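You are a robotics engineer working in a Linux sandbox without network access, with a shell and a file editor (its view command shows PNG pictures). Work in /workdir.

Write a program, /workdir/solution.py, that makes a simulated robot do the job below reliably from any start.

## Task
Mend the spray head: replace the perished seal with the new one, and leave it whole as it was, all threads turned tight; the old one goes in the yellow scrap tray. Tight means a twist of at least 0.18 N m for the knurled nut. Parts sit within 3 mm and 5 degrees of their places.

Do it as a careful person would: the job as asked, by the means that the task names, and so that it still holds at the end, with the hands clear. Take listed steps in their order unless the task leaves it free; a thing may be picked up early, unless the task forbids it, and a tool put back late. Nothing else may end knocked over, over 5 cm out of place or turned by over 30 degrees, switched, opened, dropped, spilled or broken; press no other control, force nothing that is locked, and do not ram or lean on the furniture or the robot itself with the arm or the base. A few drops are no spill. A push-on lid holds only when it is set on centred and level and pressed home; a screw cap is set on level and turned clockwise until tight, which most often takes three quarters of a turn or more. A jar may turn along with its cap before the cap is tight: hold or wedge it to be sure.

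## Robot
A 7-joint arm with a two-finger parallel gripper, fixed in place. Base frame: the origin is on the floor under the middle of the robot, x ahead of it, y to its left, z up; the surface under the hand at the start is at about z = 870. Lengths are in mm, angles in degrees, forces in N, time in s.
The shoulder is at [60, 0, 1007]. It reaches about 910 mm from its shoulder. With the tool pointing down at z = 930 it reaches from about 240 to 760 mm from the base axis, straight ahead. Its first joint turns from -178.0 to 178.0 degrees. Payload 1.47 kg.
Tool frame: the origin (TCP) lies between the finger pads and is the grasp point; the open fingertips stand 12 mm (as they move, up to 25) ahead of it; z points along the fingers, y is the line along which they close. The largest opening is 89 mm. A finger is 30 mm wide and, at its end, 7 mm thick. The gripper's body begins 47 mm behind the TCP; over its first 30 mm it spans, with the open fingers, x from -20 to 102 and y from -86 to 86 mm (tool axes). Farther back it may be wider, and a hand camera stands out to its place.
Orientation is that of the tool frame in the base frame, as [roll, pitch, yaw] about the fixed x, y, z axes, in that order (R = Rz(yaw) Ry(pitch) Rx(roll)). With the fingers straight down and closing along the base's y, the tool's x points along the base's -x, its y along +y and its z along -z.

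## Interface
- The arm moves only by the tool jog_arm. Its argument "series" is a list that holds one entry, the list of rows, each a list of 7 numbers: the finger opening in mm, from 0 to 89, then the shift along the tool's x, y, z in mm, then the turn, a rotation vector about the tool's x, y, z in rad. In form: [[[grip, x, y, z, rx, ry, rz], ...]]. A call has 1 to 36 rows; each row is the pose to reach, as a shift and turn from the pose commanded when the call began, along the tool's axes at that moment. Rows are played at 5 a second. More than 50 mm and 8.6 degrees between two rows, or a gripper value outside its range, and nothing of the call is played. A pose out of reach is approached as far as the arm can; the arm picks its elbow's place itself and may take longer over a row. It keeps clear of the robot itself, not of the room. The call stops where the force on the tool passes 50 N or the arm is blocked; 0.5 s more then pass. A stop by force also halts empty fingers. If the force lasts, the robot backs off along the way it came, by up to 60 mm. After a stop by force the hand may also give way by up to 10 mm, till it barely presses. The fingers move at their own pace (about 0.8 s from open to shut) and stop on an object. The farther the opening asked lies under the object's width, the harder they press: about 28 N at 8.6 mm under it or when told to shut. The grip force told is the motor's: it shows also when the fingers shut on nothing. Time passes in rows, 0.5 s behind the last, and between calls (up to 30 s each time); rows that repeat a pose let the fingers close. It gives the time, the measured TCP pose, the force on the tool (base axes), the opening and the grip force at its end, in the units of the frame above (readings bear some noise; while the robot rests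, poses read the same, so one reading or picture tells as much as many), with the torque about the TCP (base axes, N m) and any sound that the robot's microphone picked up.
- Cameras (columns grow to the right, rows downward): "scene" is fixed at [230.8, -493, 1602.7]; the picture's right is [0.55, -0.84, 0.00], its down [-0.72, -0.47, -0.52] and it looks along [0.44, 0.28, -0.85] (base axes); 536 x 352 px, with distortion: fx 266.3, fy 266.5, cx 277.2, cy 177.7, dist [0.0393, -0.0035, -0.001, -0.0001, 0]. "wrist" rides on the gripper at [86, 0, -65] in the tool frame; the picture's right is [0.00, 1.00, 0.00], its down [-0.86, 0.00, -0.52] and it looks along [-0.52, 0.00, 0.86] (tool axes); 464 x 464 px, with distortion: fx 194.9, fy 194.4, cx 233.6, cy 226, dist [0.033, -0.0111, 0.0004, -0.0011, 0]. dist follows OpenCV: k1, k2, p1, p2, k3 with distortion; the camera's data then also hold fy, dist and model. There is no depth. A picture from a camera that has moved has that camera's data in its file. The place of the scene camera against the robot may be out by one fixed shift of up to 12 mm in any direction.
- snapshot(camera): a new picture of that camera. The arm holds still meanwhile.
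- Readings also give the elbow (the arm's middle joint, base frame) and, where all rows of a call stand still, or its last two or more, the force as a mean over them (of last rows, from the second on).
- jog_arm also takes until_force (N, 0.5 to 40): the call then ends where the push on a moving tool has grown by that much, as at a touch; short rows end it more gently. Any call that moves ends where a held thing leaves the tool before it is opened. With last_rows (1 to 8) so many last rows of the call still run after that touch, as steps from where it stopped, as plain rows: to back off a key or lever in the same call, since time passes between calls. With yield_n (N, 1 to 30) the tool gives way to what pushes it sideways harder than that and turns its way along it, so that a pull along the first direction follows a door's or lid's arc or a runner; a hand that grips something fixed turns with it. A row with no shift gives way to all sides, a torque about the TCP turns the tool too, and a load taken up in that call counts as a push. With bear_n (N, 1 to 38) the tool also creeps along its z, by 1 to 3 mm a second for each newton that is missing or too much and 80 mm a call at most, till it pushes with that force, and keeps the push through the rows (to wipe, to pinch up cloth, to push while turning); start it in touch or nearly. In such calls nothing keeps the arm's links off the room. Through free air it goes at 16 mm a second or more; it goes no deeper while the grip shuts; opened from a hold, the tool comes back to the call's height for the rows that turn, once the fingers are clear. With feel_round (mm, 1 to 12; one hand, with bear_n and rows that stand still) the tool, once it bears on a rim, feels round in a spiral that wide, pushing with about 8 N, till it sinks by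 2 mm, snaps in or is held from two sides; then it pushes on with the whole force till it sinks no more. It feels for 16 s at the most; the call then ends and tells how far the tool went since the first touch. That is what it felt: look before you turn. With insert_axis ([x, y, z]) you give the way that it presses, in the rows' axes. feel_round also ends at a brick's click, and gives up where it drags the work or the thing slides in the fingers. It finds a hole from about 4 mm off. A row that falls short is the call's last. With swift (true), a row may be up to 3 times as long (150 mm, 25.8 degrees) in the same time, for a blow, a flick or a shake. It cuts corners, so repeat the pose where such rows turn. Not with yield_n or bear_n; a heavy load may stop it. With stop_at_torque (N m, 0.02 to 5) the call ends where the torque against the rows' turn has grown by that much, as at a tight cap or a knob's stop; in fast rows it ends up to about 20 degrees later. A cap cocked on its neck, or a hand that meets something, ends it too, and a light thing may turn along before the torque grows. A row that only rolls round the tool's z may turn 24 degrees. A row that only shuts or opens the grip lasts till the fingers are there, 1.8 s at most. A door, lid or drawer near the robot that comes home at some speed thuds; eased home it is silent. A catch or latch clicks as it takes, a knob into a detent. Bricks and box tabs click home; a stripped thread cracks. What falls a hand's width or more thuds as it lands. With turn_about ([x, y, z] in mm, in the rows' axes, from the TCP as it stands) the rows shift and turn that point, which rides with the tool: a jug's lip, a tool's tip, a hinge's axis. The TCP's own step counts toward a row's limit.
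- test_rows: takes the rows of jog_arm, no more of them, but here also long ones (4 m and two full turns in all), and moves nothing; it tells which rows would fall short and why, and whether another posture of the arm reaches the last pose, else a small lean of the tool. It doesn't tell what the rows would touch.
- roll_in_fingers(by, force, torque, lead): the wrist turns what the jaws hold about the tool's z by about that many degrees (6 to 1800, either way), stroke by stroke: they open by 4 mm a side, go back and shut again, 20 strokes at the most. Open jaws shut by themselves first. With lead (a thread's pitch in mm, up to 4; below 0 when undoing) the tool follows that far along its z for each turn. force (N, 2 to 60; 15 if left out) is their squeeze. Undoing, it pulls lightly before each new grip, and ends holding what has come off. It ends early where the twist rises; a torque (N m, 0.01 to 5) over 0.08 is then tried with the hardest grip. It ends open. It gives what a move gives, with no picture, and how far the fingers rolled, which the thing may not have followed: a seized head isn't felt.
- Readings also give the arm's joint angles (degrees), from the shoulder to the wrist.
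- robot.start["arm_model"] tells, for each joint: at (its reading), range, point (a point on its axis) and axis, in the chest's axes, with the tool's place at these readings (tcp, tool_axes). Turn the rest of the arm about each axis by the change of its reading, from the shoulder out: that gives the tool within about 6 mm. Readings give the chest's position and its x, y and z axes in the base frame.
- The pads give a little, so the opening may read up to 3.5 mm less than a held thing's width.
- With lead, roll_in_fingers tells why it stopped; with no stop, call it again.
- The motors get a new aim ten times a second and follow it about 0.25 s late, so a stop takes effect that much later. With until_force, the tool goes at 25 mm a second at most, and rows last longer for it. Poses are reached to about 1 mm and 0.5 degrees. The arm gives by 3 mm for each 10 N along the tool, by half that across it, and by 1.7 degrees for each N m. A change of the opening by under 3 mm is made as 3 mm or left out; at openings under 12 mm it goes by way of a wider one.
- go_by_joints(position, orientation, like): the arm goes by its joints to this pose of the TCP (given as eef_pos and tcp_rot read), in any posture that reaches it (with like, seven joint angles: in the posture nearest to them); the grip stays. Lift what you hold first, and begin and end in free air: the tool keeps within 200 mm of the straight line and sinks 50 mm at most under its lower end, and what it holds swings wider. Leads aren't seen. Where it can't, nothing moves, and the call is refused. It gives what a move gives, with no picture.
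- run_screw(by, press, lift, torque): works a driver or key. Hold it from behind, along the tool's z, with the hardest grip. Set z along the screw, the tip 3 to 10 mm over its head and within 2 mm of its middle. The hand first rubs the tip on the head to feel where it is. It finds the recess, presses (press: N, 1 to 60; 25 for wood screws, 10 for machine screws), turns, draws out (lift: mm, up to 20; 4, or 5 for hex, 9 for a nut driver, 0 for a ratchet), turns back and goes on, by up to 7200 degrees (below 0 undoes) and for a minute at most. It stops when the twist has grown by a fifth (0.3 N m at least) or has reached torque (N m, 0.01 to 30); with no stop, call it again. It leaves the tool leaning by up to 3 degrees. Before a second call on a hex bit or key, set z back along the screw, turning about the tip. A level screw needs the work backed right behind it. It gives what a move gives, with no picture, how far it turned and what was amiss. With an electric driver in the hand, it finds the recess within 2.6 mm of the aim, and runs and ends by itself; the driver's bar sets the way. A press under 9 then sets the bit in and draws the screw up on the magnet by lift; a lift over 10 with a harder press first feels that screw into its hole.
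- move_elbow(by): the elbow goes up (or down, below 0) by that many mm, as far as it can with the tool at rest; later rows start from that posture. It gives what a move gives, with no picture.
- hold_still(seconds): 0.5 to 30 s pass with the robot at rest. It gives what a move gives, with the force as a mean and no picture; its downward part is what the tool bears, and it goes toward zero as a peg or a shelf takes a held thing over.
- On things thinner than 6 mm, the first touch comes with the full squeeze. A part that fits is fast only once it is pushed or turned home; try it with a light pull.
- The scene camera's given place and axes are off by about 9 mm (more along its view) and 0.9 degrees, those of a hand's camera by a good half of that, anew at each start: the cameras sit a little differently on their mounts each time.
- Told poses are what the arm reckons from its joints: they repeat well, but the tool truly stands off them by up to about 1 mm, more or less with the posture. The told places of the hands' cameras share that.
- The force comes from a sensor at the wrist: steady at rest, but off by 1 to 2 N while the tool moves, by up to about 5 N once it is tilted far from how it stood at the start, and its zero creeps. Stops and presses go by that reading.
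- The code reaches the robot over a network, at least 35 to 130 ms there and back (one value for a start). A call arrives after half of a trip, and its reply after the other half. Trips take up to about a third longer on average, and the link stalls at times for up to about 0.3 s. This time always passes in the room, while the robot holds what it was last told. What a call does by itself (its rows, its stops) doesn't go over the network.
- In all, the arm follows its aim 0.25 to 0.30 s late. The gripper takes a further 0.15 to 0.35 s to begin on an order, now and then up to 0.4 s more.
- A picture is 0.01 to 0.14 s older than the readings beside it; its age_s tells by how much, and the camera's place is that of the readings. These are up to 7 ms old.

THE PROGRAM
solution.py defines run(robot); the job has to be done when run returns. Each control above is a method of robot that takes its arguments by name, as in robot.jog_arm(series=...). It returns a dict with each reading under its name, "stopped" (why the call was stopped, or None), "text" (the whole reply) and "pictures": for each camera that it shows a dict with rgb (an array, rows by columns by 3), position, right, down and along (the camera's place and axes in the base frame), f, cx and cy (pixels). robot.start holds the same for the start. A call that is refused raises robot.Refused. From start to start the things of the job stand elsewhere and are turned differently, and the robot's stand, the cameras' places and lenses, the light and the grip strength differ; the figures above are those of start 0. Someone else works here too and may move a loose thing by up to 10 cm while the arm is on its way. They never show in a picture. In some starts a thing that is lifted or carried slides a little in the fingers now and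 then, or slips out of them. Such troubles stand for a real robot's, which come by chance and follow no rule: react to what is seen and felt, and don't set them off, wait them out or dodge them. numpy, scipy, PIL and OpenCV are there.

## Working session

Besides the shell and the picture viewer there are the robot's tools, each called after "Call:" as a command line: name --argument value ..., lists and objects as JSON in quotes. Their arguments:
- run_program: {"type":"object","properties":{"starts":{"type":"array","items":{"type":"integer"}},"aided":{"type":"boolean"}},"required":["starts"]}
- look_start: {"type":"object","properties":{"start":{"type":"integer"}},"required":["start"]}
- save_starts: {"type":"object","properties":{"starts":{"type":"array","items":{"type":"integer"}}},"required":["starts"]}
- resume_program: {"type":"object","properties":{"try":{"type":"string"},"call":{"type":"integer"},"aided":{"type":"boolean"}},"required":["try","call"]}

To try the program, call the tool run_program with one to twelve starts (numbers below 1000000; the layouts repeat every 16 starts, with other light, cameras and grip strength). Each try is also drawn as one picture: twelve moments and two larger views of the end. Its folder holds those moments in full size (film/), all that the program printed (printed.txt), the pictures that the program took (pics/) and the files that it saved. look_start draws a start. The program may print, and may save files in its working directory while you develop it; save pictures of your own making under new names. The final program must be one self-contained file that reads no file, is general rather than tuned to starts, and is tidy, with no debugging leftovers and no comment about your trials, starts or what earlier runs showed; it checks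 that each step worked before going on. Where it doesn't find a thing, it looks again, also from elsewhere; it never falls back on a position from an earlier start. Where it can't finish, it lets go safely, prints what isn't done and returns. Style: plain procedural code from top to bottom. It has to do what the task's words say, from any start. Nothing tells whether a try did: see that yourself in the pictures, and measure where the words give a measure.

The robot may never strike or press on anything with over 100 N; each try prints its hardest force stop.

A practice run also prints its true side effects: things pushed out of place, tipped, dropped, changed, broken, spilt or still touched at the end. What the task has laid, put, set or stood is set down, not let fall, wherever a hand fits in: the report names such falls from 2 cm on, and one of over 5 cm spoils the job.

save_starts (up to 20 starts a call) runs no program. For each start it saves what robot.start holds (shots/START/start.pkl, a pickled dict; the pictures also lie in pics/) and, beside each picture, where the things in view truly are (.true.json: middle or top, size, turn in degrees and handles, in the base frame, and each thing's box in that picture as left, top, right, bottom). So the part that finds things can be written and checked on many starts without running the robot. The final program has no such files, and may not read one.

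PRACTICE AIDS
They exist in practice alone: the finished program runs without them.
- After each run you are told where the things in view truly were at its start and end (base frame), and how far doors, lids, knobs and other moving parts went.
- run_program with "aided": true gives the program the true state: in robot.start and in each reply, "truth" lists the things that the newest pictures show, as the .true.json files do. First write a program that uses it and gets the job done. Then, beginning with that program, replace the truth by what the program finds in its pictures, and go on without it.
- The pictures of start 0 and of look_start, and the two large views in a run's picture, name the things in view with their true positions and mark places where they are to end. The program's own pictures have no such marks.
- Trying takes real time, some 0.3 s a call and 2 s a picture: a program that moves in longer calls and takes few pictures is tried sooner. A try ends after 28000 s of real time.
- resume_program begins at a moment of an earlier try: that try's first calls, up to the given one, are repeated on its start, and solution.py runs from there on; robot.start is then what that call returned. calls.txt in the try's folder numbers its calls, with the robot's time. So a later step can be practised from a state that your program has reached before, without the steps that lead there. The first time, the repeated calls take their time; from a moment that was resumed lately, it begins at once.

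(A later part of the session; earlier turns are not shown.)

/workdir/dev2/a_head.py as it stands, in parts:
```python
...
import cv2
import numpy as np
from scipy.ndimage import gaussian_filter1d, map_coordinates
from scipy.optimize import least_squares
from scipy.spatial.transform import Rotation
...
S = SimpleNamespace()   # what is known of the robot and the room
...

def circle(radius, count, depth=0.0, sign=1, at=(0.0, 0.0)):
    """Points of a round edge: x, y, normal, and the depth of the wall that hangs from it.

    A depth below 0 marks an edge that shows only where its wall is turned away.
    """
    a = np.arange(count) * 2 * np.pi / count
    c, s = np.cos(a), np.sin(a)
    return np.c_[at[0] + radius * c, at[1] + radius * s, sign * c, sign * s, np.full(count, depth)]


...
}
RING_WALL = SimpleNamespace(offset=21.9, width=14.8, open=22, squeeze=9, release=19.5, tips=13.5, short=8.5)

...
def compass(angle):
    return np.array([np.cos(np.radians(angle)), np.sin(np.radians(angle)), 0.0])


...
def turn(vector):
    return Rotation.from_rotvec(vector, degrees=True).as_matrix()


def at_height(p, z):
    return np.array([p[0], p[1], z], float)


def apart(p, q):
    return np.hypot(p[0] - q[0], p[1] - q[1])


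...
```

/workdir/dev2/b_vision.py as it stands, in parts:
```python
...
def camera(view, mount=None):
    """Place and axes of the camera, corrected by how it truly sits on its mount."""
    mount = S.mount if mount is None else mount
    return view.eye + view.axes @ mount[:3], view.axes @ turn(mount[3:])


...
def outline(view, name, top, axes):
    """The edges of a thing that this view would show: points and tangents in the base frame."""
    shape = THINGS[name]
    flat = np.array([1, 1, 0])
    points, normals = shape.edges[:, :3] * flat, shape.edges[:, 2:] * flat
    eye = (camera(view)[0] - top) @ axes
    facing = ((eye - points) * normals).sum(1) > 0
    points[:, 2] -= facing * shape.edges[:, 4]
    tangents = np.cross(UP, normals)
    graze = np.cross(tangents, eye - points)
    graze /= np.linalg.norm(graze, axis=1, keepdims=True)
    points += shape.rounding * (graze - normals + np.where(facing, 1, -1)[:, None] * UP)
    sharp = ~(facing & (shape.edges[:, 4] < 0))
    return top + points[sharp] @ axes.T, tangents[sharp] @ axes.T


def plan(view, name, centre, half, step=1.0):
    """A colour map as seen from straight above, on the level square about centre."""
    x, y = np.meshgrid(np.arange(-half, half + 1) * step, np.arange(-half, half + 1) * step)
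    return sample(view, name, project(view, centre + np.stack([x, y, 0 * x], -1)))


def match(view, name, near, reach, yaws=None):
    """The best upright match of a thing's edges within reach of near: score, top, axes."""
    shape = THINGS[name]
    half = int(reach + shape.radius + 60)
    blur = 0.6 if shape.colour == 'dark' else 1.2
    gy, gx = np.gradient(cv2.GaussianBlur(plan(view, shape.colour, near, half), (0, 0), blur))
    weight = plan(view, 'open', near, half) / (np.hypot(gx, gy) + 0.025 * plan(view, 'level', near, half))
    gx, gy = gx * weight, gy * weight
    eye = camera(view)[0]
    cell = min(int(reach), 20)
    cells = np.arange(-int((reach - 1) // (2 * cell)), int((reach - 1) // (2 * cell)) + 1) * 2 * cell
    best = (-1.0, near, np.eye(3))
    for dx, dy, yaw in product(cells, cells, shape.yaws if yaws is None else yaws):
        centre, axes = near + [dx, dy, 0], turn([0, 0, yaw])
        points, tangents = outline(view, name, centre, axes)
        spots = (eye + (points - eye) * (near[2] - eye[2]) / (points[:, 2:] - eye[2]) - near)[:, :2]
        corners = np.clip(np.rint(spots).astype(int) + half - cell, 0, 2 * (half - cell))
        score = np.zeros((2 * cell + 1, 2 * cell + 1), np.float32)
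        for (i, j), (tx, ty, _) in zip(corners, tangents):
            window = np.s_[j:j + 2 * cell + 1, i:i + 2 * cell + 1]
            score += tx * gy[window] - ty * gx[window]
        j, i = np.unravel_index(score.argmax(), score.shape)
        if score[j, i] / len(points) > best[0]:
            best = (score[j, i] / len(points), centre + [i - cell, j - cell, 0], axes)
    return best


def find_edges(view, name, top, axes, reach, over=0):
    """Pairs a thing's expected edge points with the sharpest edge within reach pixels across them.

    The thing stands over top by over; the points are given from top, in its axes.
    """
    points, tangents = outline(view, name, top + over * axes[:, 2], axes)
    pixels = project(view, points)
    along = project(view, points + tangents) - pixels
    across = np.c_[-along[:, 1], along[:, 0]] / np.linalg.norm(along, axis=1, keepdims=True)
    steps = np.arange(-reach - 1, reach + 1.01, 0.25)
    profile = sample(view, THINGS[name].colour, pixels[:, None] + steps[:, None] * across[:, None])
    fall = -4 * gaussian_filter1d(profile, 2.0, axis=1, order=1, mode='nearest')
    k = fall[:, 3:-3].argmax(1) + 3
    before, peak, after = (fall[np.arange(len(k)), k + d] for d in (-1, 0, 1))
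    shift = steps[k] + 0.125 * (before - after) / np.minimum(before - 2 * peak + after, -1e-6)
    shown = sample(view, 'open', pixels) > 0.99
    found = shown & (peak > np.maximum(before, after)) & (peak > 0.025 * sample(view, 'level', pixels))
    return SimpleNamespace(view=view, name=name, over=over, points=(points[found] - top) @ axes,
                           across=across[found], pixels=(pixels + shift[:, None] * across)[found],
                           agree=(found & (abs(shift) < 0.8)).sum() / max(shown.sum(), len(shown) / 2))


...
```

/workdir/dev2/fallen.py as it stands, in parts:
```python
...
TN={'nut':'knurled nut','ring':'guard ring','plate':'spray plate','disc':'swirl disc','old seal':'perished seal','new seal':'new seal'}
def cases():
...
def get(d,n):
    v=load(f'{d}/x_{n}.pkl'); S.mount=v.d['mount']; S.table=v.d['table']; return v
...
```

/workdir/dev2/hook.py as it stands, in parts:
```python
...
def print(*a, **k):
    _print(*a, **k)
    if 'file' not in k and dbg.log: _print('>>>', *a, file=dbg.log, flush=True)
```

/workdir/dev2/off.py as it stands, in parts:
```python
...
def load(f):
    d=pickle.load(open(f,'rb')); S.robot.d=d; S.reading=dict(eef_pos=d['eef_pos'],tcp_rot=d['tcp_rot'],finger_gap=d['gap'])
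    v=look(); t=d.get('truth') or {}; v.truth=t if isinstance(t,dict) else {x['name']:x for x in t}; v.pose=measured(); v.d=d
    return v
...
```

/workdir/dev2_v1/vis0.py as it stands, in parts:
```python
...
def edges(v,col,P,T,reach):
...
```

```bash
cd /workdir; sed -n 331,700p dev2/d_task.py; cat dev2/hook.py dev2/build.sh
```

```text
        travel(hover, stance, grip.open)
        view = look()
        if on_head:
            if not see_head(view):
                find_head()
                continue
        else:
            seen = see_part(view, name, top, 20)
            if seen is None:
                find_part(name)
                continue
            note_part(name, seen)
        if apart(top, S.tops[name]) < 5:
            break
    else:
        raise Retry(f'the {name} does not stay in its place')
    top = S.tops[name]
    low = grip_place(name, top, stance, grip)
    if apart(low, S.place) > 1:
        glide(at_height(low, S.place[2]))
    if glide(low, pace=4, until_force=4):
        rise(hover[2] - S.place[2])
        raise Retry(f'the fingers met something at the {name}')
    set_gap(grip.squeeze)
    if not grip.width - 3.5 < S.reading['finger_gap'] < grip.width + 2 or not gripping():
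        set_gap(grip.open)
        rise(hover[2] - S.place[2])
        raise Retry(f'the {name} was not caught')
    place, axes = measured()
    S.held, S.grip, S.lean, S.hold = name, grip, stance[1], axes.T @ (top - place)
    S.hold[1] = -grip.offset
    S.stack.discard(name)
    S.solids.pop(name, None)
    if glide(at_height(S.place, hover[2]), pace=4.5, until_force=5):
        glide(low, pace=3)
        let_go()
        if on_head:
            S.stack.add(name)
        raise Retry(f'the {name} does not come away')
    note_head(S.head, S.head_axes)


def let_go(gap=None):
    name, top = S.held, held_top()
    S.held = None
    set_gap(gap or S.grip.release)
    return name, top


def see_held(view):
    """Measures how the part lies in the fingers."""
    name, near = S.held, held_top()
    score, top, axes = match(view, name, near, 8)
    top, axes, agree = refine(view, name, top, axes, reaches=(2, 1.5, 1.5))
    free, leaning, free_agree = refine(view, name, top, axes, 3, 5, reaches=(2, 1.5, 1.5))
    place, hand = measured()
    note('held', name, score, agree, hand.T @ (top - near), 'free', free_agree, hand.T @ (free - near), np.degrees(hand.T @ leaning[:, 2])[:2])  #D
    if score > 0.3 and agree > 0.45 and name != 'old seal':
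        S.hold = hand.T @ (top - place)


def lower_onto(top, slack=4):
    """Lowers the held part toward top until it touches; returns how far above top it ended."""
    gentle = 0.7 if 'seal' in S.held else 1.0
    goal = carry_place(top)
    if S.place[2] - goal[2] < 5 or not glide(goal + 3 * UP, pace=4, until_force=3):
        glide(goal - slack * UP, pace=gentle, until_force=3)
    return held_top()[2] - top[2]


def free_spot(name, grip, lean=0):
    """The top of a part as it would stand on the best bare spot of the bench before the board."""
    along = np.cross(UP, S.out)
    middle = at_height((S.head + S.peg) / 2, S.table)
    middle += S.out * ((S.peg - middle) @ S.out)
    points = np.array([middle + a * along + b * S.out for a in range(-200, 201, 20) for b in range(160, 241, 20)])
    points = points[distances(points + 2 * UP) > 58]
    for point in sorted(points, key=lambda p: apart(p, S.head) + 2000 * max(clutter(p) - 0.02, 0)):
        top = point + THINGS[name].height * UP
        if apart(point, SHOULDER) > 270 and best_stance(task_at(name, top, grip, False), lean)[2] > 8:
            return top
    raise GiveUp(f'there is no free spot for the {name}')


def clutter(point):
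    """The sharpest edge about this point of the bench, as the overview that shows the least has it."""
    key = tuple(np.round(point[:2] / 10))
    if key not in S.clutter:
        sharpest = []
        for view in S.overviews:
            if plan(view, 'open', point, 18, 2.5).min() > 0:
                shade = cv2.GaussianBlur(np.log(plan(view, 'level', point, 18, 2.5)), (0, 0), 1)
                sharpest.append(np.hypot(*np.gradient(shade)).max())
        S.clutter[key] = min(sharpest, default=0.05)
    return S.clutter[key]


def at_spot(name, grip):
    return task_at(name, free_spot(name, grip), grip, False)


def at_tray(name, grip):
    places, _, skip = task_at(name, S.tray - 6 * UP, grip, False)
    return places, 37.5, skip


def at_head(name, grip):
    return task_at(name, seated(name), grip, True)


def carry(task, top, on_head):
    """Brings the held part over top, level and ready to be lowered."""
    _, stance, free = best_stance(task, S.lean)
    if free < 0:
        raise Retry(f'there is no room for the hand as it holds the {S.held}')
    travel(top + headroom(S.held, top, on_head) * UP - tool_axes(stance) @ S.hold, stance)


def park():
    """Stands the held part on the bench."""
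    name = S.held
    top = free_spot(name, S.grip, S.lean)
    carry(task_at(name, top, S.grip, False), top, False)
    see_held(look())  #D
    off = lower_onto(top)
    note('parked off', off)  #D
    note_part(name, at_height(let_go()[1], top[2]))
    rise(headroom(name, top, False))
    seen = see_part(look(), name, S.tops[name], 12)
    if seen is None:
        S.lost.add(name)
        find_part(name)
    else:
        note_part(name, seen)


def scrap():
    """Lays the held seal in the scrap tray."""
    name = S.held
    for _ in range(4):
        aim = S.tray
        carry(at_tray(name, S.grip), aim - 6 * UP, False)
        view = look()
        top, axes, agree = refine(view, 'tray', *match(view, 'tray', aim, 15)[1:], rise=3, tilt=3)
        note('tray', agree, top - S.tray)  #D
        if agree < 0.45:
            find_tray()
        else:
            note_tray(top, axes)
            if apart(aim, top) < 6:
                break
    else:
        raise Retry('the scrap tray does not stay in its place')
    glide(at_height(carry_place(S.tray), S.place[2]))
    off = lower_onto(S.tray - 6 * UP, 10)
    note('scrapped off', off)  #D
    S.tops[name] = at_height(let_go(37.5)[1], S.tray[2] - 6)
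    rise(28)
    if see_part(look(), name, S.tops[name], 15) is None:
        find_part(name)
    if apart(S.tops[name], S.tray) > 35:
        raise Retry('the old seal is not in the tray')


def find_way_in(name):
    """Dabs the held part down round the head's axis until it slides on."""
    part = THINGS[name]
    grid = np.dstack(np.meshgrid(np.arange(-3.5, 3.6, 0.25), np.arange(-3.5, 3.6, 0.25), [0.0]))
    grid = grid.reshape(29, 29, 3)
    chance = np.exp(-(grid ** 2).sum(-1) / (2 * 0.9 ** 2))
    mouth = S.head + (part.entry + part.height) * UP
    drift = np.zeros(3)
    for _ in range(16):
        offset = grid.reshape(-1, 3)[cv2.GaussianBlur(chance, (0, 0), 1.5).argmax()]
        for _ in range(3):
            glide(carry_place(mouth + offset - drift + 2.5 * UP), pace=4, until_force=4)
            miss = at_height(held_top() - mouth - offset, 0)
            drift += 0.7 * miss
            if np.linalg.norm(miss) < 0.35:
                break
        glide(carry_place(mouth + offset - drift - 4 * UP), pace=0.7, until_force=3)
        ended = held_top() - mouth
        note('dab', name, offset, ended, drift)  #D
        if ended[2] < -2.5:
            return True
        chance *= 1 - 0.85 * np.exp(-(((grid - at_height(ended, 0)) ** 2).sum(-1) / 0.7 ** 2) ** 2)
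    return False


def fit():
    """Puts the held part on the head."""
    name = S.held
    for _ in range(4):
        aim = seated(name)
        carry(at_head(name, S.grip), aim, True)
        view = look()
        if not see_head(view):
            find_head()
        elif apart(aim, S.head) < 5:
            break
    else:
        raise Retry('the spray head does not stay in its place')
    see_held(view)
    hover = S.place[2]
    if not find_way_in(name) or not slide_home(name):
        rise(hover - S.place[2])
        raise Retry(f'the {name} does not go on')
    let_go()
    S.stack.add(name)
    rise(hover - S.place[2])
    view = look()
    if not see_head(view):
        find_head()
    elif name != 'nut':
        seen = see_part(view, name, seated(name), 8)
        if seen is None or apart(seen, S.head) > 2.2:
            raise GiveUp(f'the {name} does not sit in its place')


def slide_home(name):
    """Lowers the part that has found its way in; tells whether it went all the way."""
    height = seated(name)[2] + S.grip.short
    for _ in range(4):
        off = lower_onto(at_height(held_top(), height), 0 if S.grip.short else 4)
        note('fitted off', name, off)  #D
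        if off < 1.5:
            return True
    return False


def shift(name, target, deliver):
    """Picks a part and delivers it, as often as it takes."""
    stage(name, deliver.__name__)  #D
    for _ in range(6):
        try:
            if S.held:
                park()
            pick(name, target)
            return deliver()
        except Retry as trouble:
            print(f'{trouble}; trying again')
    raise GiveUp(f'the {name} could not be put in its place')


# ---------------------------------------------------------------- the nut

def nut_place(stance, press=0.0):
    """The TCP place that holds the nut, wherever it stands on its thread."""
    return grip_place('nut', S.head + (NUT_TOP - press) * UP, stance, grip_of('nut'))


def swing(gap, heading, press, pace):
    """Steps that turn the hand about the head's axis, from its stance to this heading."""
    first, lean = stance_now()[0], S.stance[1]
    count = int(abs(heading - first) / (min(pace, 8) if lean else pace)) + 1
    S.stance = np.array([heading, lean])
    return [(gap, nut_place((h, lean), press), tool_axes((h, lean))) for h in np.linspace(first, heading, count + 1)]


def reach_nut():
    """Lowers the open fingers round the nut; returns the headings between which they can turn it."""
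    for _ in range(4):
        aim = S.head
        low, high, lean = widest_swing(lambda s: [nut_place(s), nut_place(s, -25)], 36)
        note('swing', low, high, lean)  #D
        if high - low < 12:
            raise GiveUp('there is no room to turn the nut')
        stance = (min(low, high, key=astray), lean)
        travel(nut_place(stance, -25), stance, 36)
        if not see_head(look()):
            find_head()
        elif apart(aim, S.head) < 5:
            glide(nut_place(stance, -25))
            if not glide(nut_place(stance), pace=4, until_force=4):
                return low, high
            glide(nut_place(stance, -25))
    raise Retry('the fingers do not get round the nut')


def leave_nut():
    set_gap(36)
    rise(25)


def regrip(heading):
    """Lets go of the nut and grips it anew at this heading."""
    steps = [(34, S.place, S.axes)] + swing(34, heading, 0, 23)
    jog(steps + [steps[-1], (THINGS['nut'].squeeze, *steps[-1][1:])])
    if not 24 < S.reading['finger_gap'] < 29:
        leave_nut()
        raise Retry('the nut is not between the fingers')


def unscrew():
    """Undoes the nut until a light pull finds it free."""
    low, high = reach_nut()
    while S.undone < THREAD + 4:
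        regrip(low)
        jog(swing(S.gap, high, 0, 23))
        S.undone += (high - low) / 360
        if S.undone > THREAD + 0.1:
            held_back = glide(S.place + 3 * UP, pace=0.6, until_force=2.5)
            glide(nut_place(S.stance), pace=1.5)
            if not held_back:
                S.undone = THREAD
                return leave_nut()
    leave_nut()
    raise GiveUp('the nut does not come off')


def screw_down():
    """Runs the nut down its thread, the last part in short steps, until it is tight."""
    low, high = reach_nut()
    regrip(high)
    while S.reading['wrist_torque'][2] < TIGHT:
        if S.undone < -4:
            leave_nut()
            raise GiveUp('the nut does not get tight')
        if S.stance[0] - low < 2:
            regrip(high)
        heading = S.stance[0]
        if S.undone > (heading - low) / 360 + 0.1:
            jog(swing(S.gap, low, 1.2, 23), stop_at_torque=TIGHT)
        else:
            jog(swing(S.gap, max(heading - 8, low), 2, 8))
        S.stance[0] = stance_now()[0]
        S.undone -= (heading - S.stance[0]) / 360
    note('tight', S.undone, S.reading['wrist_torque'])  #D
    leave_nut()
    if abs(touch_nut() - S.table - NUT_TOP) > 1.5:
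        raise GiveUp('the nut is tight but stands too high')


# ---------------------------------------------------------------- the job

def persist(step):
    stage(step.__name__)  #D
    for _ in range(5):
        try:
            return step()
        except Retry as trouble:
            print(f'{trouble}; trying again')
    raise GiveUp(f'{step.__name__} kept failing')


def withdraw():
    """Sets down whatever is held and takes the hand away from the work."""
    if S.held:
        with suppress(Retry, GiveUp):
            park()
    with suppress(Retry):
        if S.held:
            glide(at_height(S.place, S.table + fingertip(S.gap)), pace=2, until_force=3)
    if S.held:
        let_go()
    elif gripping():
        set_gap(36)
    with suppress(Retry):
        glide(at_height(S.place, max(S.place[2], S.table + NUT_TOP + 45)), pace=5, until_force=8)
    with suppress(Retry):
        glide(at_height(S.place + 110 * S.out, max(S.place[2], S.table + 190)))


def run(robot):
    vars(S).clear()
    S.robot, S.reading = robot, robot.start
    S.place, S.axes = measured()
    S.stance, S.gap = stance_now(), 89
    S.side = 1 if robot.start['joint angles'][6] > 0 else -1
    S.mount, S.calibrated, S.table, S.out = np.zeros(6), False, 870.0, compass(180)


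# ---- dev only
import pickle as _pk, traceback as _tb, time as _tm
np.set_printoptions(suppress=True, precision=2, linewidth=220)
dbg = SimpleNamespace(n=0, calls=0, log=None, truth=None, seen={})
def note(*a):
    print(*[round(float(x), 2) if isinstance(x, (float, np.floating)) else x for x in a], file=dbg.log, flush=True)
def keep(picture):
    dbg.n += 1; dbg.calls += 1
    d = dict(picture); d.update(eef_pos=S.reading['eef_pos'], tcp_rot=S.reading['tcp_rot'], gap=S.reading['finger_gap'], mount=S.mount, table=S.table, truth=dbg.truth)
    _pk.dump(d, open(f'x_{dbg.n}.pkl', 'wb')); note(f'#{dbg.calls} pic', dbg.n)
    for t in dbg.truth or []:
        if t['name'] in ('spray head','knurled nut','guard ring','spray plate','swirl disc','perished seal','new seal','scrap tray','repair board','steel parts dish'):
            k = (*t['centre'], t['yaw'], t['tilt']); o = dbg.seen.get(t['name'])
            if o is None or max(abs(a - b) for a, b in zip(k, o)) > 1.5: note('      TRUE', t['name'], k); dbg.seen[t['name']] = k
_STD = ('t','eef_pos','tcp_rot','ft_force','wrist_torque','finger_gap','grip_force','stopped','text','pictures','truth','joint angles','elbow','chest position','chest axes','mean force',"joints allow a turn about the tool's z of")
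def trace(rows, options, err):
    r = S.reading; dbg.calls += 1
    note(f'  #{dbg.calls}', r['t'], len(rows), 'g%.0f' % rows[-1][0], ''.join(f'{k[0]}{v}' for k, v in options.items()), r['eef_pos'], 'e', (S.axes @ err[:3]).round(1), np.degrees(err[3:]).round(1), 'F', r['ft_force'], 'T', r['wrist_torque'][2], 'g', r['finger_gap'], r['grip_force'], 'J', [round(j) for j in r['joint angles']], (r['stopped'] or '')[:70], {k: v for k, v in r.items() if k not in _STD and not k.startswith('stopped in')} or '')
def stage(*a):
    note('=====', *a, 'after call', dbg.calls)
    d = {k: v for k, v in vars(S).items() if k not in ('robot', 'reading', 'overviews')}
    _pk.dump(d, open(f'ck_{dbg.calls}.pkl', 'wb'))
    if a[0] == 'unscrew':
        _pk.dump([SimpleNamespace(**{**vars(v), 'rgb': None, 'maps': {k: v.maps[k] for k in ('open', 'level')}}) for v in S.overviews], open('ck_views.pkl', 'wb'))
def restore(robot, run_dir, call):
    vars(S).clear(); vars(S).update(_pk.load(open(f'/workdir/runs/{run_dir}/ck_{call}.pkl', 'rb')))
    S.overviews = _pk.load(open(f'/workdir/runs/{run_dir}/ck_views.pkl', 'rb'))
    S.robot, S.reading = robot, robot.start; dbg.calls = call
class _Spy:
    def __init__(s, r): s.r = r
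    def __getattr__(s, k): return getattr(s.r, k)
    def snapshot(s, **k):
        r = s.r.snapshot(**k); dbg.truth = r.get('truth'); return r
_run = run
def run(robot):
    dbg.log = open('log.txt', 'w'); t0 = _tm.time()
    try:
        _run(_Spy(robot))
    except Exception:
        note(_tb.format_exc()); print(_tb.format_exc()[-700:])
    print('t', S.reading['t'], 'real', round(_tm.time() - t0), 'cpu', round(_tm.process_time()))
_print = print
def print(*a, **k):
    _print(*a, **k)
    if 'file' not in k and dbg.log: _print('>>>', *a, file=dbg.log, flush=True)
#!/bin/bash
cd /workdir/dev2
if [ "$1" = final ]; then cat a_head.py b_vision.py c_move.py d_task.py | grep -v '#D$' > ../solution.py
else cat a_head.py b_vision.py c_move.py d_task.py hook.py $2 > ../solution.py; fi
python3 -m py_compile ../solution.py && wc -l ../solution.py
```

```bash
cd /workdir; sed -n 695,720p dev2/d_task.py; cat dev2/off.py dev2/fallen.py dev2/x_drop.py dev2/lg; nproc; free -g
```

```text
    vars(S).clear()
    S.robot, S.reading = robot, robot.start
    S.place, S.axes = measured()
    S.stance, S.gap = stance_now(), 89
    S.side = 1 if robot.start['joint angles'][6] > 0 else -1
    S.mount, S.calibrated, S.table, S.out = np.zeros(6), False, 870.0, compass(180)
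    S.solids, S.tops, S.clutter, S.lost, S.held, S.undone = {}, {}, {}, set(), None, 0.0
    S.stack = {'old seal', 'disc', 'plate', 'ring', 'nut'}
    try:
        persist(survey)
        pick_side()
        persist(calibrate)
        persist(unscrew)
        for name in ('nut', 'ring', 'plate', 'disc'):
            shift(name, at_spot, park)
        shift('old seal', at_tray, scrap)
        for name in ('new seal', 'disc', 'plate', 'ring', 'nut'):
            shift(name, at_head, fit)
        persist(screw_down)
        print('The spray head is mended.')
    except (GiveUp, Retry, robot.Refused) as trouble:
        print(f'Not done: {trouble}.')
    withdraw()
import pickle,time,glob,sys
exec(open('/workdir/dev2/a_head.py').read()); exec(open('/workdir/dev2/b_vision.py').read())
np.set_printoptions(suppress=True,precision=2,linewidth=200)
dbg=SimpleNamespace()
def keep(p): pass
def measured(): return np.array(S.reading['eef_pos'],float),Rotation.from_euler('xyz',S.reading['tcp_rot'],degrees=True).as_matrix()
class FR:
    def snapshot(s,camera): return {'pictures':{'wrist':s.d}}
S.calibrated=True; S.robot=FR(); S.mount=np.zeros(6); S.table=870.
def load(f):
    d=pickle.load(open(f,'rb')); S.robot.d=d; S.reading=dict(eef_pos=d['eef_pos'],tcp_rot=d['tcp_rot'],finger_gap=d['gap'])
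    v=look(); t=d.get('truth') or {}; v.truth=t if isinstance(t,dict) else {x['name']:x for x in t}; v.pose=measured(); v.d=d
    return v
def draw(v,items,sc=2,crop=None):
    im=cv2.resize(np.ascontiguousarray(v.rgb),None,fx=sc,fy=sc,interpolation=cv2.INTER_CUBIC)
    m=cv2.resize((v.maps['open']>0).astype(np.uint8),None,fx=sc,fy=sc); im[cv2.morphologyEx(m,cv2.MORPH_GRADIENT,np.ones((2,2)))>0]=(0,255,255)
    for name,top,ax in items:
        for u in project(v,outline(v,name,top,ax)[0]): cv2.circle(im,tuple(np.rint((u+.5)*sc-.5).astype(int).tolist()),1,(255,0,255),-1)
    if crop: im=im[crop[1]*sc:crop[3]*sc,crop[0]*sc:crop[2]*sc]
    return im
def sheet(ims,cols,out='a'):
    ims=list(ims)
    while len(ims)%cols: ims.append(ims[0]*0)
    cv2.imwrite(f'/workdir/view/{out}.png',np.vstack([np.hstack(ims[i:i+cols]) for i in range(0,len(ims),cols)])[...,::-1])
exec(open('/workdir/dev2/off.py').read())
import re
TN={'nut':'knurled nut','ring':'guard ring','plate':'spray plate','disc':'swirl disc','old seal':'perished seal','new seal':'new seal'}
def cases():
    out=[]
    for d in sorted(glob.glob('/workdir/runs/023_*')):
        if not d.split('_')[-1].startswith('start'): continue
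        for l in open(d+'/log.txt'):
            m=re.match(r'DROP (\w+) .* pic (\d+)',l)
            if m: out.append([d,m.group(1),int(m.group(2))])
            m=re.match(r'ODD (\w+) (\d+)',l)
            if m: out[-1].append(int(m.group(2)))
    return out
def get(d,n):
    v=load(f'{d}/x_{n}.pkl'); S.mount=v.d['mount']; S.table=v.d['table']; return v
if __name__=='__main__':
    ims=[]
    for name in ('nut','disc','plate','ring'):
        row=[]
        for d,n,*pics in cases():
            if n!=name or len(pics)<2: continue
            for p in pics[1:3]:
                v=get(d,p); t=v.truth.get(TN[n])
                if not t: continue
                u=project(v,np.array(t['centre'])).astype(int); r=45 if n in('nut','disc') else 60
                im=cv2.resize(np.pad(v.rgb,((80,80),(80,80),(0,0)))[u[1]+80-r:u[1]+80+r,u[0]+80-r:u[0]+80+r],(180,180),interpolation=cv2.INTER_CUBIC)
                cv2.putText(im,f"{d.split('start')[1]}/{p} t{t['tilt']}",(2,12),0,.45,(255,0,255),1); row.append(im)
        ims+=(row+[row[0]*0]*8)[:8]
    sheet(ims,8)

import random as _rd
_N={'nut':'knurled nut','ring':'guard ring','plate':'spray plate','disc':'swirl disc','old seal':'perished seal','new seal':'new seal'}
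def _truth(name):
    for t in dbg.truth or []:
        if t['name']==_N[name]: return t
def _photo(name, n=2):
    S.reading['t']; r=S.robot.snapshot(camera='scene'); dbg.calls+=1; t=_truth(name)
    near=np.array(t['centre'],float) if t else S.tops[name]
    for k,(view,_) in enumerate(vantage_points(near)):
        t=_truth(name) or t
        if k+1>=n and t: break
        if k>4: break
    return t
def _run(robot):
    rnd=_rd.Random(int(abs(robot.start['eef_pos'][0]*1000+robot.start['pictures']['wrist']['f']*100)))
    vars(S).clear()
    S.robot, S.reading = robot, robot.start
    S.place, S.axes = measured()
    S.stance, S.gap = stance_now(), 89
    S.side = 1 if robot.start['joint angles'][6] > 0 else -1
    S.mount, S.calibrated, S.table, S.out = np.zeros(6), False, 870.0, compass(180)
    S.solids, S.tops, S.clutter, S.lost, S.held, S.undone = {}, {}, {}, set(), None, 0.0
    S.stack = {'old seal', 'disc', 'plate', 'ring', 'nut'}
    persist(survey); pick_side(); persist(calibrate); persist(unscrew)
    for name in ('nut', 'ring', 'plate', 'disc'):
        shift(name, at_spot, park)
    stage('drops')
    alive=['nut','disc','plate','ring']; out=[]
    for rnd_k in range(4):
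        for name in list(alive):
            try:
                pick(name, at_head)
                lean=S.lean
                glide(at_height(S.place,S.table+152))
                a=S.place.copy(); b=at_height(S.head,a[2]); n=int(apart(a,b)/35)+1; k0=rnd.randint(0,n-2)
                if rnd_k==3:
                    glide(S.place,(S.stance[0],30 if rnd.random()<.5 else -30)); k0=0; b=a+(b-a)*.4
                g=S.gap; S.held=None; wide=S.grip.open
                jog([(g if k<k0 else wide, a+(b-a)*min(k+1,n)/n, S.axes) for k in range(n+3)])
                glide(S.place+40*S.out,(S.stance[0],0))
                S.tops[name]=at_height((a+b)/2,S.table)
                t=_photo(name,1)
                note('DROP',name,rnd_k,k0,n,t and (t['centre'],t['tilt'],t['foot_top_z']),'pic',dbg.n)
                out.append(f"{name[0]}{rnd_k}:{t and t['tilt']}@{t and int(t['foot_top_z'][0]-870)}")
                if t is None: alive.remove(name); continue
                note_part(name,np.array([*t['centre'][:2],t['foot_top_z'][1]]))
                if t['tilt']>4 or t['foot_top_z'][0]>885:
                    alive.remove(name)
                    for dh,o in ((0,25),(45,50),(-45,50)):
                        h=min(headings(S.tops[name]),key=astray)+dh
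                        h=min(headings(S.tops[name]),key=lambda x:abs(x-h))
                        p=at_height(S.tops[name]+(o-45)*compass(h)+25*S.out,S.table+135)
                        if room(p,(h,0),80)>5: travel(p,(h,0),80); look(); note('ODD',name,dbg.n)
            except (Retry,GiveUp) as e:
                note('ERR',name,e); out.append(f'{name[0]}{rnd_k}:ERR'); alive.remove(name)
                if S.held: park()
    print(' '.join(out))
    withdraw()
#!/bin/bash
sed -E "s/ e \[[^]]*\] \[[^]]*\]//; s/ J \[[^]]*\]//; s/\{'(stop|out of).*//" | cut -c1-${1:-170}
2
               total        used        free      shared  buff/cache   available
Mem:               3           0           3           0           0           3
Swap:              0           0           0
```

```bash
cd /workdir; python3 dev2/fallen.py; python3 - <<'E'
exec(open('/workdir/dev2/fallen.py').read().split("if __name__")[0])
for c in cases():
    d,n,*p=c
    v=get(d,p[0]); t=v.truth.get(TN[n])
    print(d.split('_')[-1],n,p,t and (t['centre'],t['tilt'],t['foot_top_z']), t and list(t.keys()) if c==cases()[0] else '')
E
```

```text
start107 nut [24] ([491.0, 52.0, 886.0], 0, [878.0, 895.0]) ['name', 'centre', 'size', 'yaw', 'tilt', 'foot_top_z']
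start107 disc [26, 27, 28, 29] ([499.0, 3.0, 882.0], 180, [878.0, 886.0]) 
start107 plate [31, 32, 33, 34] ([428.0, 85.0, 880.0], 180, [870.0, 889.0]) 
start107 ring [38, 39, 40, 41] ([393.0, 66.0, 891.0], 155, [870.0, 911.0]) 
start14 nut [24, 25, 26, 27] ([556.0, 82.0, 878.0], 180, [870.0, 887.0]) 
start14 disc [29, 30, 31, 32] ([451.0, 6.0, 874.0], 180, [870.0, 878.0]) 
start14 ring [35, 36, 37, 38] ([555.0, 34.0, 885.0], 168, [868.0, 902.0]) 
start147 nut [24, 25, 26, 27] ([526.0, -325.0, 910.0], 180, [902.0, 919.0]) 
start147 disc [29] ([396.0, -361.0, 882.0], 0, [878.0, 886.0]) 
start147 plate [31, 32, 33, 34] ([486.0, -250.0, 885.0], 14, [869.0, 902.0]) 
start147 ring [36, 37, 38, 39] ([401.0, -326.0, 888.0], 18, [868.0, 908.0]) 
start147 disc [42, 43, 44, 45] ([440.0, -400.0, 882.0], 180, [878.0, 886.0]) 
start3 nut [24, 25, 26] ([471.0, -247.0, 881.0], 44, [863.0, 900.0]) 
start3 disc [28] ([418.0, -364.0, 882.0], 0, [878.0, 886.0]) 
start3 plate [30] ([488.0, -274.0, 888.0], 0, [878.0, 897.0]) 
start3 ring [32, 33, 34, 35] ([458.0, -344.0, 904.0], 40, [874.0, 933.0]) 
start3 plate [37, 38, 39] ([482.0, -254.0, 885.0], 166, [868.0, 903.0]) 
start5 nut [26] ([472.0, -239.0, 878.0], 0, [870.0, 887.0]) 
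start5 disc [28, 29, 30, 31] ([385.0, -444.0, 906.0], 0, [902.0, 910.0]) 
start5 plate [33, 34, 35, 36] ([341.0, -384.0, 884.0], 168, [870.0, 899.0]) 
start5 ring [38] ([374.0, -290.0, 879.0], 0, [870.0, 888.0]) 
start5 ring [40, 41, 42, 43] ([404.0, -386.0, 902.0], 35, [872.0, 932.0]) 
start7 nut [24] ([628.0, -210.0, 886.0], 0, [878.0, 895.0]) 
start7 disc [26, 27, 28, 29] ([494.0, -291.0, 883.0], 173, [875.0, 890.0]) 
start7 plate [31, 32, 33, 34] ([578.0, -218.0, 884.0], 168, [868.0, 901.0]) 
```

View /workdir/view/a.png

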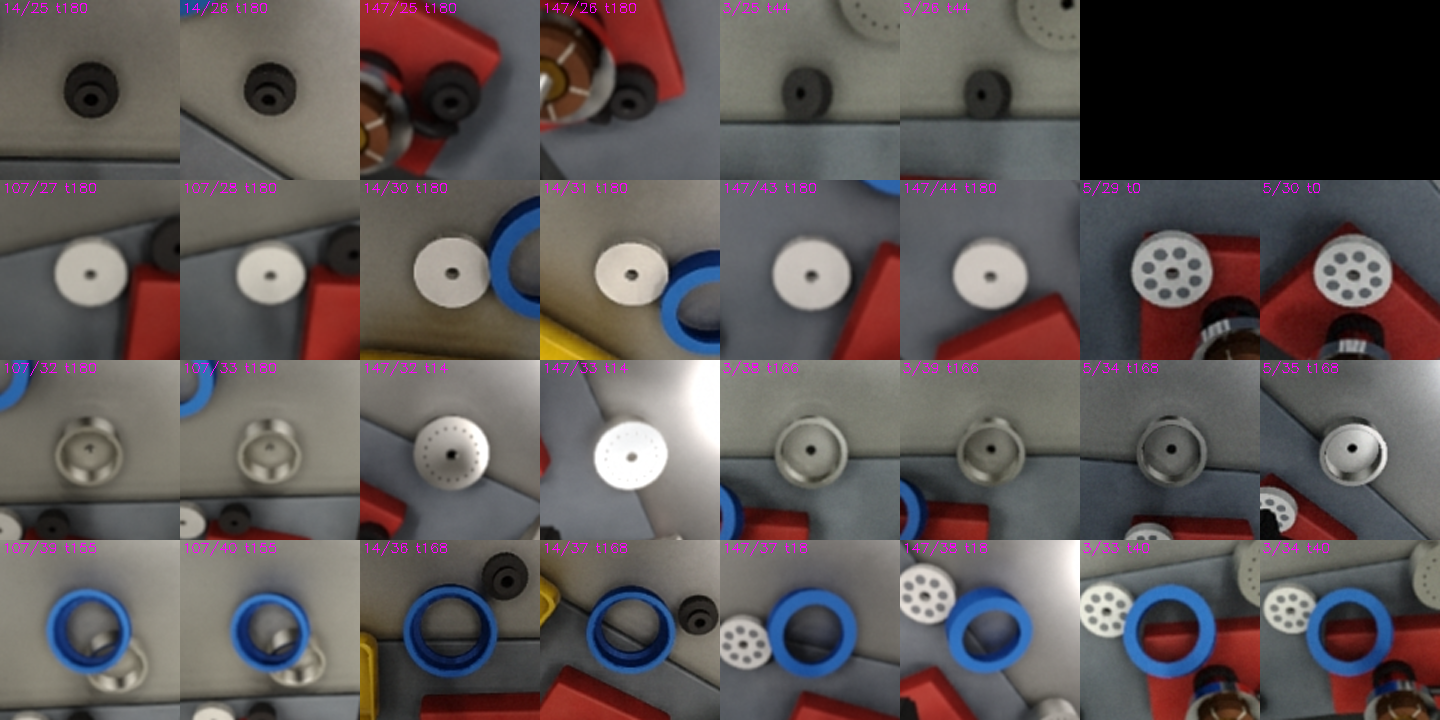

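```bash
cd /workdir; cp -r dev2 dev2_v2; ls shots | head -40; python3 - <<'E'
import json,glob,numpy as np
for s in range(16):
    fs=glob.glob(f'/workdir/shots/{s}/pics/*scene*.true.json')
    if not fs: continue
    t=json.load(open(fs[0])); t=t if isinstance(t,list) else t.get('things',t)
    T={x['name']:x for x in t} if isinstance(t,list) else t
    if s==0: print(json.dumps(t)[:600])
    def P(n): 
        x=T[n]; return np.array(x.get('centre') or x.get('middle') or x.get('top'),float)
    try:
        h,p=P('spray head'),P('new seal')
        yaw=np.radians(T['repair board'].get('yaw',T['repair board'].get('turn')))
        a=np.array([np.cos(yaw),np.sin(yaw),0]); o=np.array([-a[1],a[0],0])
        if abs((h-p)@a)<abs((h-p)@o): a,o=o,a
        a*=np.sign((h-p)@a); o*=np.sign((np.array([60,0,0])-p)@o)
        print(s,[(n[:12],int((P(n)-p)@a),int((P(n)-p)@o),int(P(n)[2])) for n in T if abs(P(n)[2]-900)<120 and np.hypot(*(P(n)-p)[:2])<600 and n not in('knurled nut','guard ring','spray plate','swirl disc','perished seal','new seal')])
    except Exception as e: print(s,'err',e)
E
```

```text
0
1
10
1000
1001
1002
1003
11
12
13
14
15
16
17
18
19
2
20
21
28
3
32
4
44
48
5
54321
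6
7
8
9
999984
[{"name": "spray head", "centre": [678.0, -150.0, 926.0], "size": [100.0, 84.0, 96.0], "yaw": -137.0, "tilt": 0, "foot_top_z": [878.0, 974.0], "box": [256, 131, 284, 164]}, {"name": "new seal", "centre": [610.0, -247.0, 891.0], "size": [34.0, 34.0, 8.0], "yaw": -137.0, "tilt": 0, "foot_top_z": [887.0, 895.0], "box": [278, 171, 288, 181]}, {"name": "spray plate", "centre": [678.0, -150.0, 950.0], "size": [49.0, 49.0, 20.0], "yaw": -137.0, "tilt": 0, "foot_top_z": [940.0, 960.0], "box": [263, 131, 276, 139]}, {"name": "guard ring", "centre": [678.0, -150.0, 955.0], "size": [59.0, 59.0, 18.0], "y
0 err 'repair board'
1 [('spray head', 108, 41, 926), ('yellow scrap', -77, 34, 882), ('repair board', 88, 34, 882), ('scrap tray', -77, 34, 887), ('steel parts ', -212, 140, 891)]
2 [('spray head', 104, 26, 926), ('yellow scrap', -77, 35, 882), ('steel parts ', -212, 140, 891), ('scrap tray', -77, 35, 887), ('repair board', 88, 34, 882)]
3 err 'repair board'
4 [('spray head', 138, 29, 926), ('yellow scrap', -77, 34, 882), ('repair board', 88, 34, 882)]
5 err 'repair board'
6 err 'repair board'
7 err 'repair board'
8 err 'repair board'
9 [('spray head', 111, 40, 926), ('yellow scrap', -19, 80, 882), ('scrap tray', -19, 80, 887), ('steel parts ', -211, 140, 891), ('repair board', 88, 34, 882)]
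10 [('spray head', 118, 31, 926), ('yellow scrap', -76, 35, 882), ('scrap tray', -76, 35, 887), ('steel parts ', -211, 140, 891), ('repair board', 88, 34, 882)]
11 err 'repair board'
12 err 'repair board'
13 err 'repair board'
14 err 'repair board'
15 [('spray head', 117, 38, 926), ('yellow scrap', -76, 35, 882), ('repair board', 88, 34, 882), ('scrap tray', -76, 35, 887)]
```

```bash
cd /workdir/dev2; python3 - <<'E'
import re
a=open('a_head.py').read()
old=a[a.index("def circle("):a.index("RING_WALL =")]
new='''def circle(radius, count, depth=0.0, sign=1, at=(0.0, 0.0), z=0.0):
    """Points of a round edge: x, y, z from the thing's top, normal, and the depth of the wall that hangs from it.

    A depth below 0 marks an edge that shows only where its wall is turned away.
    """
    a = np.arange(count) * 2 * np.pi / count
    c, s = np.cos(a), np.sin(a)
    return np.c_[at[0] + radius * c, at[1] + radius * s, np.full(count, z), sign * c, sign * s, np.full(count, depth)]


def dots(count, pitch_radius, radius, points):
    return np.vstack([circle(radius, points, at=p[:2]) for p in circle(pitch_radius, count)])


def oblong(length, width, depth, corner):
    sides = ((length, width, 1, 0), (length, width, -1, 0), (width, length, 0, 1), (width, length, 0, -1))
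    return np.array([[nx * a / 2 - ny * t, ny * a / 2 + nx * t, 0, nx, ny, depth] for a, b, nx, ny in sides
                     for t in np.linspace(corner - b / 2, b / 2 - corner, 20)])


def thing(colour, edges, height, radius, yaws=(0,), rounding=0.0, **more):
    """What a thing looks like. One of the colour 'level' may be lighter or darker than its ground."""
    return SimpleNamespace(colour=colour, edges=edges, height=height, radius=radius, yaws=yaws,
                           rounding=rounding, **more)


# seat: height of the part's foot on the head; entry: that height where it begins to slide on;
# tips: height of the fingertips over its foot; squeeze: opening asked for to hold it.
SEAL = np.r_[circle(17, 40, 8), circle(8.9, 24, -1, sign=-1)]
THINGS = {
    'base': thing('red', oblong(100, 84, 24, 7), 24, 66, range(0, 180, 5), 3.0),
    'tray': thing('yellow', oblong(110, 75, 18, 12), 18, 67, range(0, 180, 5), 2.0),
    'nut': thing('dark', np.r_[circle(13.25, 40, 12), circle(3, 16)], 17, 13.3,
                 seat=96, entry=104, tips=6, squeeze=17),
    'ring': thing('blue', np.r_[circle(29.6, 48, 18), circle(20.55, 32, sign=-1)], 18, 29.6,
                  seat=76, entry=90, tips=7, squeeze=56),
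    'plate': thing('dark', np.r_[dots(18, 17.45, 1.1, 4), circle(3.6, 10)], 20, 24.5, range(0, 20, 4),
                   seat=70, entry=86, tips=6, squeeze=40),
    'disc': thing('dark', np.r_[dots(8, 12.08, 3.2, 8), circle(3.4, 8)], 8, 19.5, range(0, 45, 5),
                  seat=78, entry=104, tips=1.5, squeeze=31),
    'old seal': thing('brown', SEAL, 8, 17, seat=70, entry=78, tips=1.5, squeeze=31),
    'new seal': thing('green', SEAL, 8, 17, seat=70, entry=78, tips=1.5, squeeze=31),
    'upturned nut': thing('dark', np.r_[circle(13.25, 40, 12, z=-5), circle(3, 16)], 17, 13.3),
    'upturned ring': thing('blue', np.r_[circle(29.6, 48, 18), circle(25, 32, sign=-1)], 18, 29.6),
    'upturned plate': thing('level', np.r_[circle(24.5, 36), circle(20.5, 32), circle(3.6, 12, z=-17)], 20, 24.5),
    'upturned disc': thing('level', np.r_[circle(19.5, 40), circle(3.4, 16)], 8, 19.5),
}
'''
a=a.replace(old,new); open('a_head.py','w').write(a)
b=open('b_vision.py').read()
b=b.replace('''    flat = np.array([1, 1, 0])
    points, normals = shape.edges[:, :3] * flat, shape.edges[:, 2:] * flat
''','''    points, normals, depths = shape.edges[:, :3].copy(), shape.edges[:, 3:] * [1, 1, 0], shape.edges[:, 5]
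''').replace("facing * shape.edges[:, 4]","facing * depths").replace("(shape.edges[:, 4] < 0)","(depths < 0)")
old=b[b.index("def match("):b.index("def find_edges(")]
new='''def edge_field(view, colour, centre, half):
    """In plan, which way a colour grows: arrows that are about 1 long at a clear edge."""
    blur = 0.6 if colour in ('dark', 'level') else 1.2
    gy, gx = np.gradient(cv2.GaussianBlur(plan(view, colour, centre, half), (0, 0), blur))
    weight = plan(view, 'open', centre, half) / (np.hypot(gx, gy) + 0.025 * plan(view, 'level', centre, half))
    return gx * weight, gy * weight


def matches(views, name, near, reach, poses):
    """Yields a thing's best match (score, top, axes) for each pose in each cell within reach of near."""
    shape = THINGS[name]
    half = int(reach + shape.radius + 60)
    fields = [(view, camera(view)[0], *edge_field(view, shape.colour, near, half)) for view in views]
    cell = min(int(reach), 20)
    cells = np.arange(-int((reach - 1) // (2 * cell)), int((reach - 1) // (2 * cell)) + 1) * 2 * cell
    for dx, dy, axes in product(cells, cells, poses):
        centre, score = near + [dx, dy, 0], 0
        for view, eye, gx, gy in fields:
            points, tangents = outline(view, name, centre, axes)
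            spots = (eye + (points - eye) * (near[2] - eye[2]) / (points[:, 2:] - eye[2]) - near)[:, :2]
            i, j = np.clip(np.rint(spots).astype(int) + half - cell, 0, 2 * (half - cell)).T
            x, y = (sliding_window_view(g, (2 * cell + 1, 2 * cell + 1))[j, i] for g in (gx, gy))
            tx, ty = tangents.T[:2, :, None, None].astype(np.float32)
            fits = tx * y - ty * x
            if shape.colour == 'level':
                fits = abs(fits) - abs(tx * x + ty * y)
            score = score + fits.mean(0) / len(views)
        j, i = np.unravel_index(score.argmax(), score.shape)
        yield score[j, i], centre + [i - cell, j - cell, 0], axes


def match(view, name, near, reach, yaws=None):
    """The best level match of a thing's edges within reach of near: score, top, axes."""
    poses = [turn([0, 0, yaw]) for yaw in (THINGS[name].yaws if yaws is None else yaws)]
    return max(matches([view], name, near, reach, poses), key=lambda found: found[0])


'''
b=b.replace(old,new)
b=b.replace('''    fall = -4 * gaussian_filter1d(profile, 2.0, axis=1, order=1, mode='nearest')
''','''    fall = -4 * gaussian_filter1d(profile, 2.0, axis=1, order=1, mode='nearest')
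    if THINGS[name].colour == 'level':
        fall = abs(fall)
''')
open('b_vision.py','w').write(b)
a=open('a_head.py').read()
a=a.replace("import numpy as np\n","import numpy as np\nfrom numpy.lib.stride_tricks import sliding_window_view\n"); open('a_head.py','w').write(a)
E
cat > t12.py <<'E'
exec(open('/workdir/dev2/fallen.py').read().split("if __name__")[0])
LEANS=[np.eye(3)]+[turn(t*compass(a)) for t in (14,32) for a in range(0,360,45)]
def search(views,name,near,reach,feet):
    found=[]
    for shape,foot in product({name,'upturned '+name}&set(THINGS),feet):
        poses=[l@turn([0,0,y]) for l in LEANS for y in THINGS[shape].yaws]
        found+=[(*m,shape) for m in matches(views,shape,at_height(near,S.table+foot+THINGS[shape].height),reach,poses)]
    return sorted(found,key=lambda f:-f[0])
def tilt(ax): return round(np.degrees(np.arccos(ax[2,2])))
if __name__=='__main__':
  for d,n,*p in cases():
    v=get(d,p[0]); t=v.truth.get(TN[n])
    if not t: continue
    c=np.array(t['centre']); t0=time.time()
    place,ax=v.pose; mid=place+10*ax[:,0]
    f=search([v],n,mid,100,(0,8,18,32))
    dd=[apart(x[1],c) for x in f]; k=next((i for i,x in enumerate(dd) if x<15),None)
    wrong=next(x for x,e in zip(f,dd) if e>25)
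    print(d.split('_')[-1],n,p[0],'tilt',t['tilt'],'off',(c-mid)[:2].round(),'| rank',k,k is not None and (round(float(f[k][0]),2),f[k][3],(f[k][1]-c).round(),tilt(f[k][2])),'| wrong',round(float(wrong[0]),2),wrong[3],'%.1fs'%(time.time()-t0),flush=True)
E
python3 t12.py
```

```text
start107 nut 24 tilt 0 off [50.  0.] | rank 0 (0.74, 'nut', array([ 1., -1.,  9.]), 0) | wrong 0.45 upturned nut 2.7s
start107 disc 26 tilt 180 off [50. -2.] | rank 0 (0.8, 'upturned disc', array([ 0., -1.,  4.]), 0) | wrong 0.63 upturned disc 14.2s
start107 plate 31 tilt 180 off [50.  1.] | rank 20 (0.5, 'upturned plate', array([-5., -1., 18.]), 0) | wrong 0.54 upturned plate 9.9s
start107 ring 38 tilt 155 off [50. -0.] | rank 0 (0.65, 'ring', array([-6., -1., 15.]), 14) | wrong 0.22 upturned ring 3.6s
start14 nut 24 tilt 180 off [ 39. -28.] | rank 0 (0.9, 'upturned nut', array([-2., -1.,  9.]), 0) | wrong 0.62 upturned nut 3.0s
start14 disc 29 tilt 180 off [ 38. -30.] | rank 0 (0.82, 'upturned disc', array([-1.,  0.,  4.]), 0) | wrong 0.6 upturned disc 14.4s
start14 ring 35 tilt 168 off [ 38. -30.] | rank 0 (0.71, 'upturned ring', array([ 1., -1.,  3.]), 14) | wrong 0.31 ring 3.1s
start147 nut 24 tilt 180 off [ 38. -32.] | rank 0 (0.69, 'upturned nut', array([ 0., -0., 10.]), 14) | wrong 0.62 upturned nut 2.4s
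start147 disc 29 tilt 0 off [ 36. -34.] | rank 0 (0.8, 'upturned disc', array([-7.,  4., 15.]), 0) | wrong 0.62 upturned disc 11.6s
start147 plate 31 tilt 14 off [ 38. -31.] | rank 27 (0.44, 'plate', array([-4.,  1., 14.]), 14) | wrong 0.48 upturned plate 9.2s
start147 ring 36 tilt 18 off [ 36. -33.] | rank 0 (0.72, 'ring', array([1., 1., 9.]), 14) | wrong 0.21 ring 3.3s
start147 disc 42 tilt 180 off [ 36. -33.] | rank 0 (0.8, 'upturned disc', array([1., 0., 5.]), 0) | wrong 0.62 upturned disc 12.5s
start3 nut 24 tilt 44 off [ 35. -34.] | rank 0 (0.71, 'nut', array([-4., -3.,  6.]), 32) | wrong 0.51 nut 2.3s
start3 disc 28 tilt 0 off [ 34. -36.] | rank 0 (0.79, 'upturned disc', array([-1.,  0.,  4.]), 0) | wrong 0.64 upturned disc 11.9s
start3 plate 30 tilt 0 off [ 36. -36.] | rank 22 (0.44, 'plate', array([ 0., -1., 10.]), 0) | wrong 0.48 upturned plate 9.6s
start3 ring 32 tilt 40 off [ 34. -36.] | rank 0 (0.75, 'ring', array([ 0., -3.,  2.]), 14) | wrong 0.35 ring 2.5s
start3 plate 37 tilt 166 off [ 35. -35.] | rank 0 (0.46, 'upturned plate', array([-2.,  2., 13.]), 14) | wrong 0.35 upturned plate 7.4s
start5 nut 26 tilt 0 off [102.  56.] | rank 0 (0.87, 'nut', array([-8., -0., 17.]), 0) | wrong 0.8 nut 2.1s
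start5 disc 28 tilt 0 off [ 37. -35.] | rank 0 (0.83, 'disc', array([-1.,  0.,  4.]), 0) | wrong 0.39 upturned disc 11.3s
start5 plate 33 tilt 168 off [ 36. -35.] | rank 2 (0.51, 'upturned plate', array([-0., -0.,  6.]), 14) | wrong 0.52 upturned plate 8.6s
start5 ring 38 tilt 0 off [ 37. -34.] | rank 0 (0.75, 'ring', array([ 0., -0.,  9.]), 0) | wrong 0.3 ring 3.1s
start5 ring 40 tilt 35 off [ 37. -34.] | rank 0 (0.77, 'ring', array([1., 1., 4.]), 14) | wrong 0.38 ring 3.2s
start7 nut 24 tilt 0 off [ 37. -34.] | rank 0 (0.82, 'nut', array([-0.,  1., 10.]), 0) | wrong 0.51 upturned nut 2.4s
start7 disc 26 tilt 173 off [ 35. -35.] | rank 0 (0.69, 'upturned disc', array([ 3., -2., -4.]), 14) | wrong 0.42 upturned disc 13.7s
start7 plate 31 tilt 168 off [ 36. -34.] | rank 0 (0.54, 'upturned plate', array([1., 1., 7.]), 14) | wrong 0.53 upturned plate 9.4s
```

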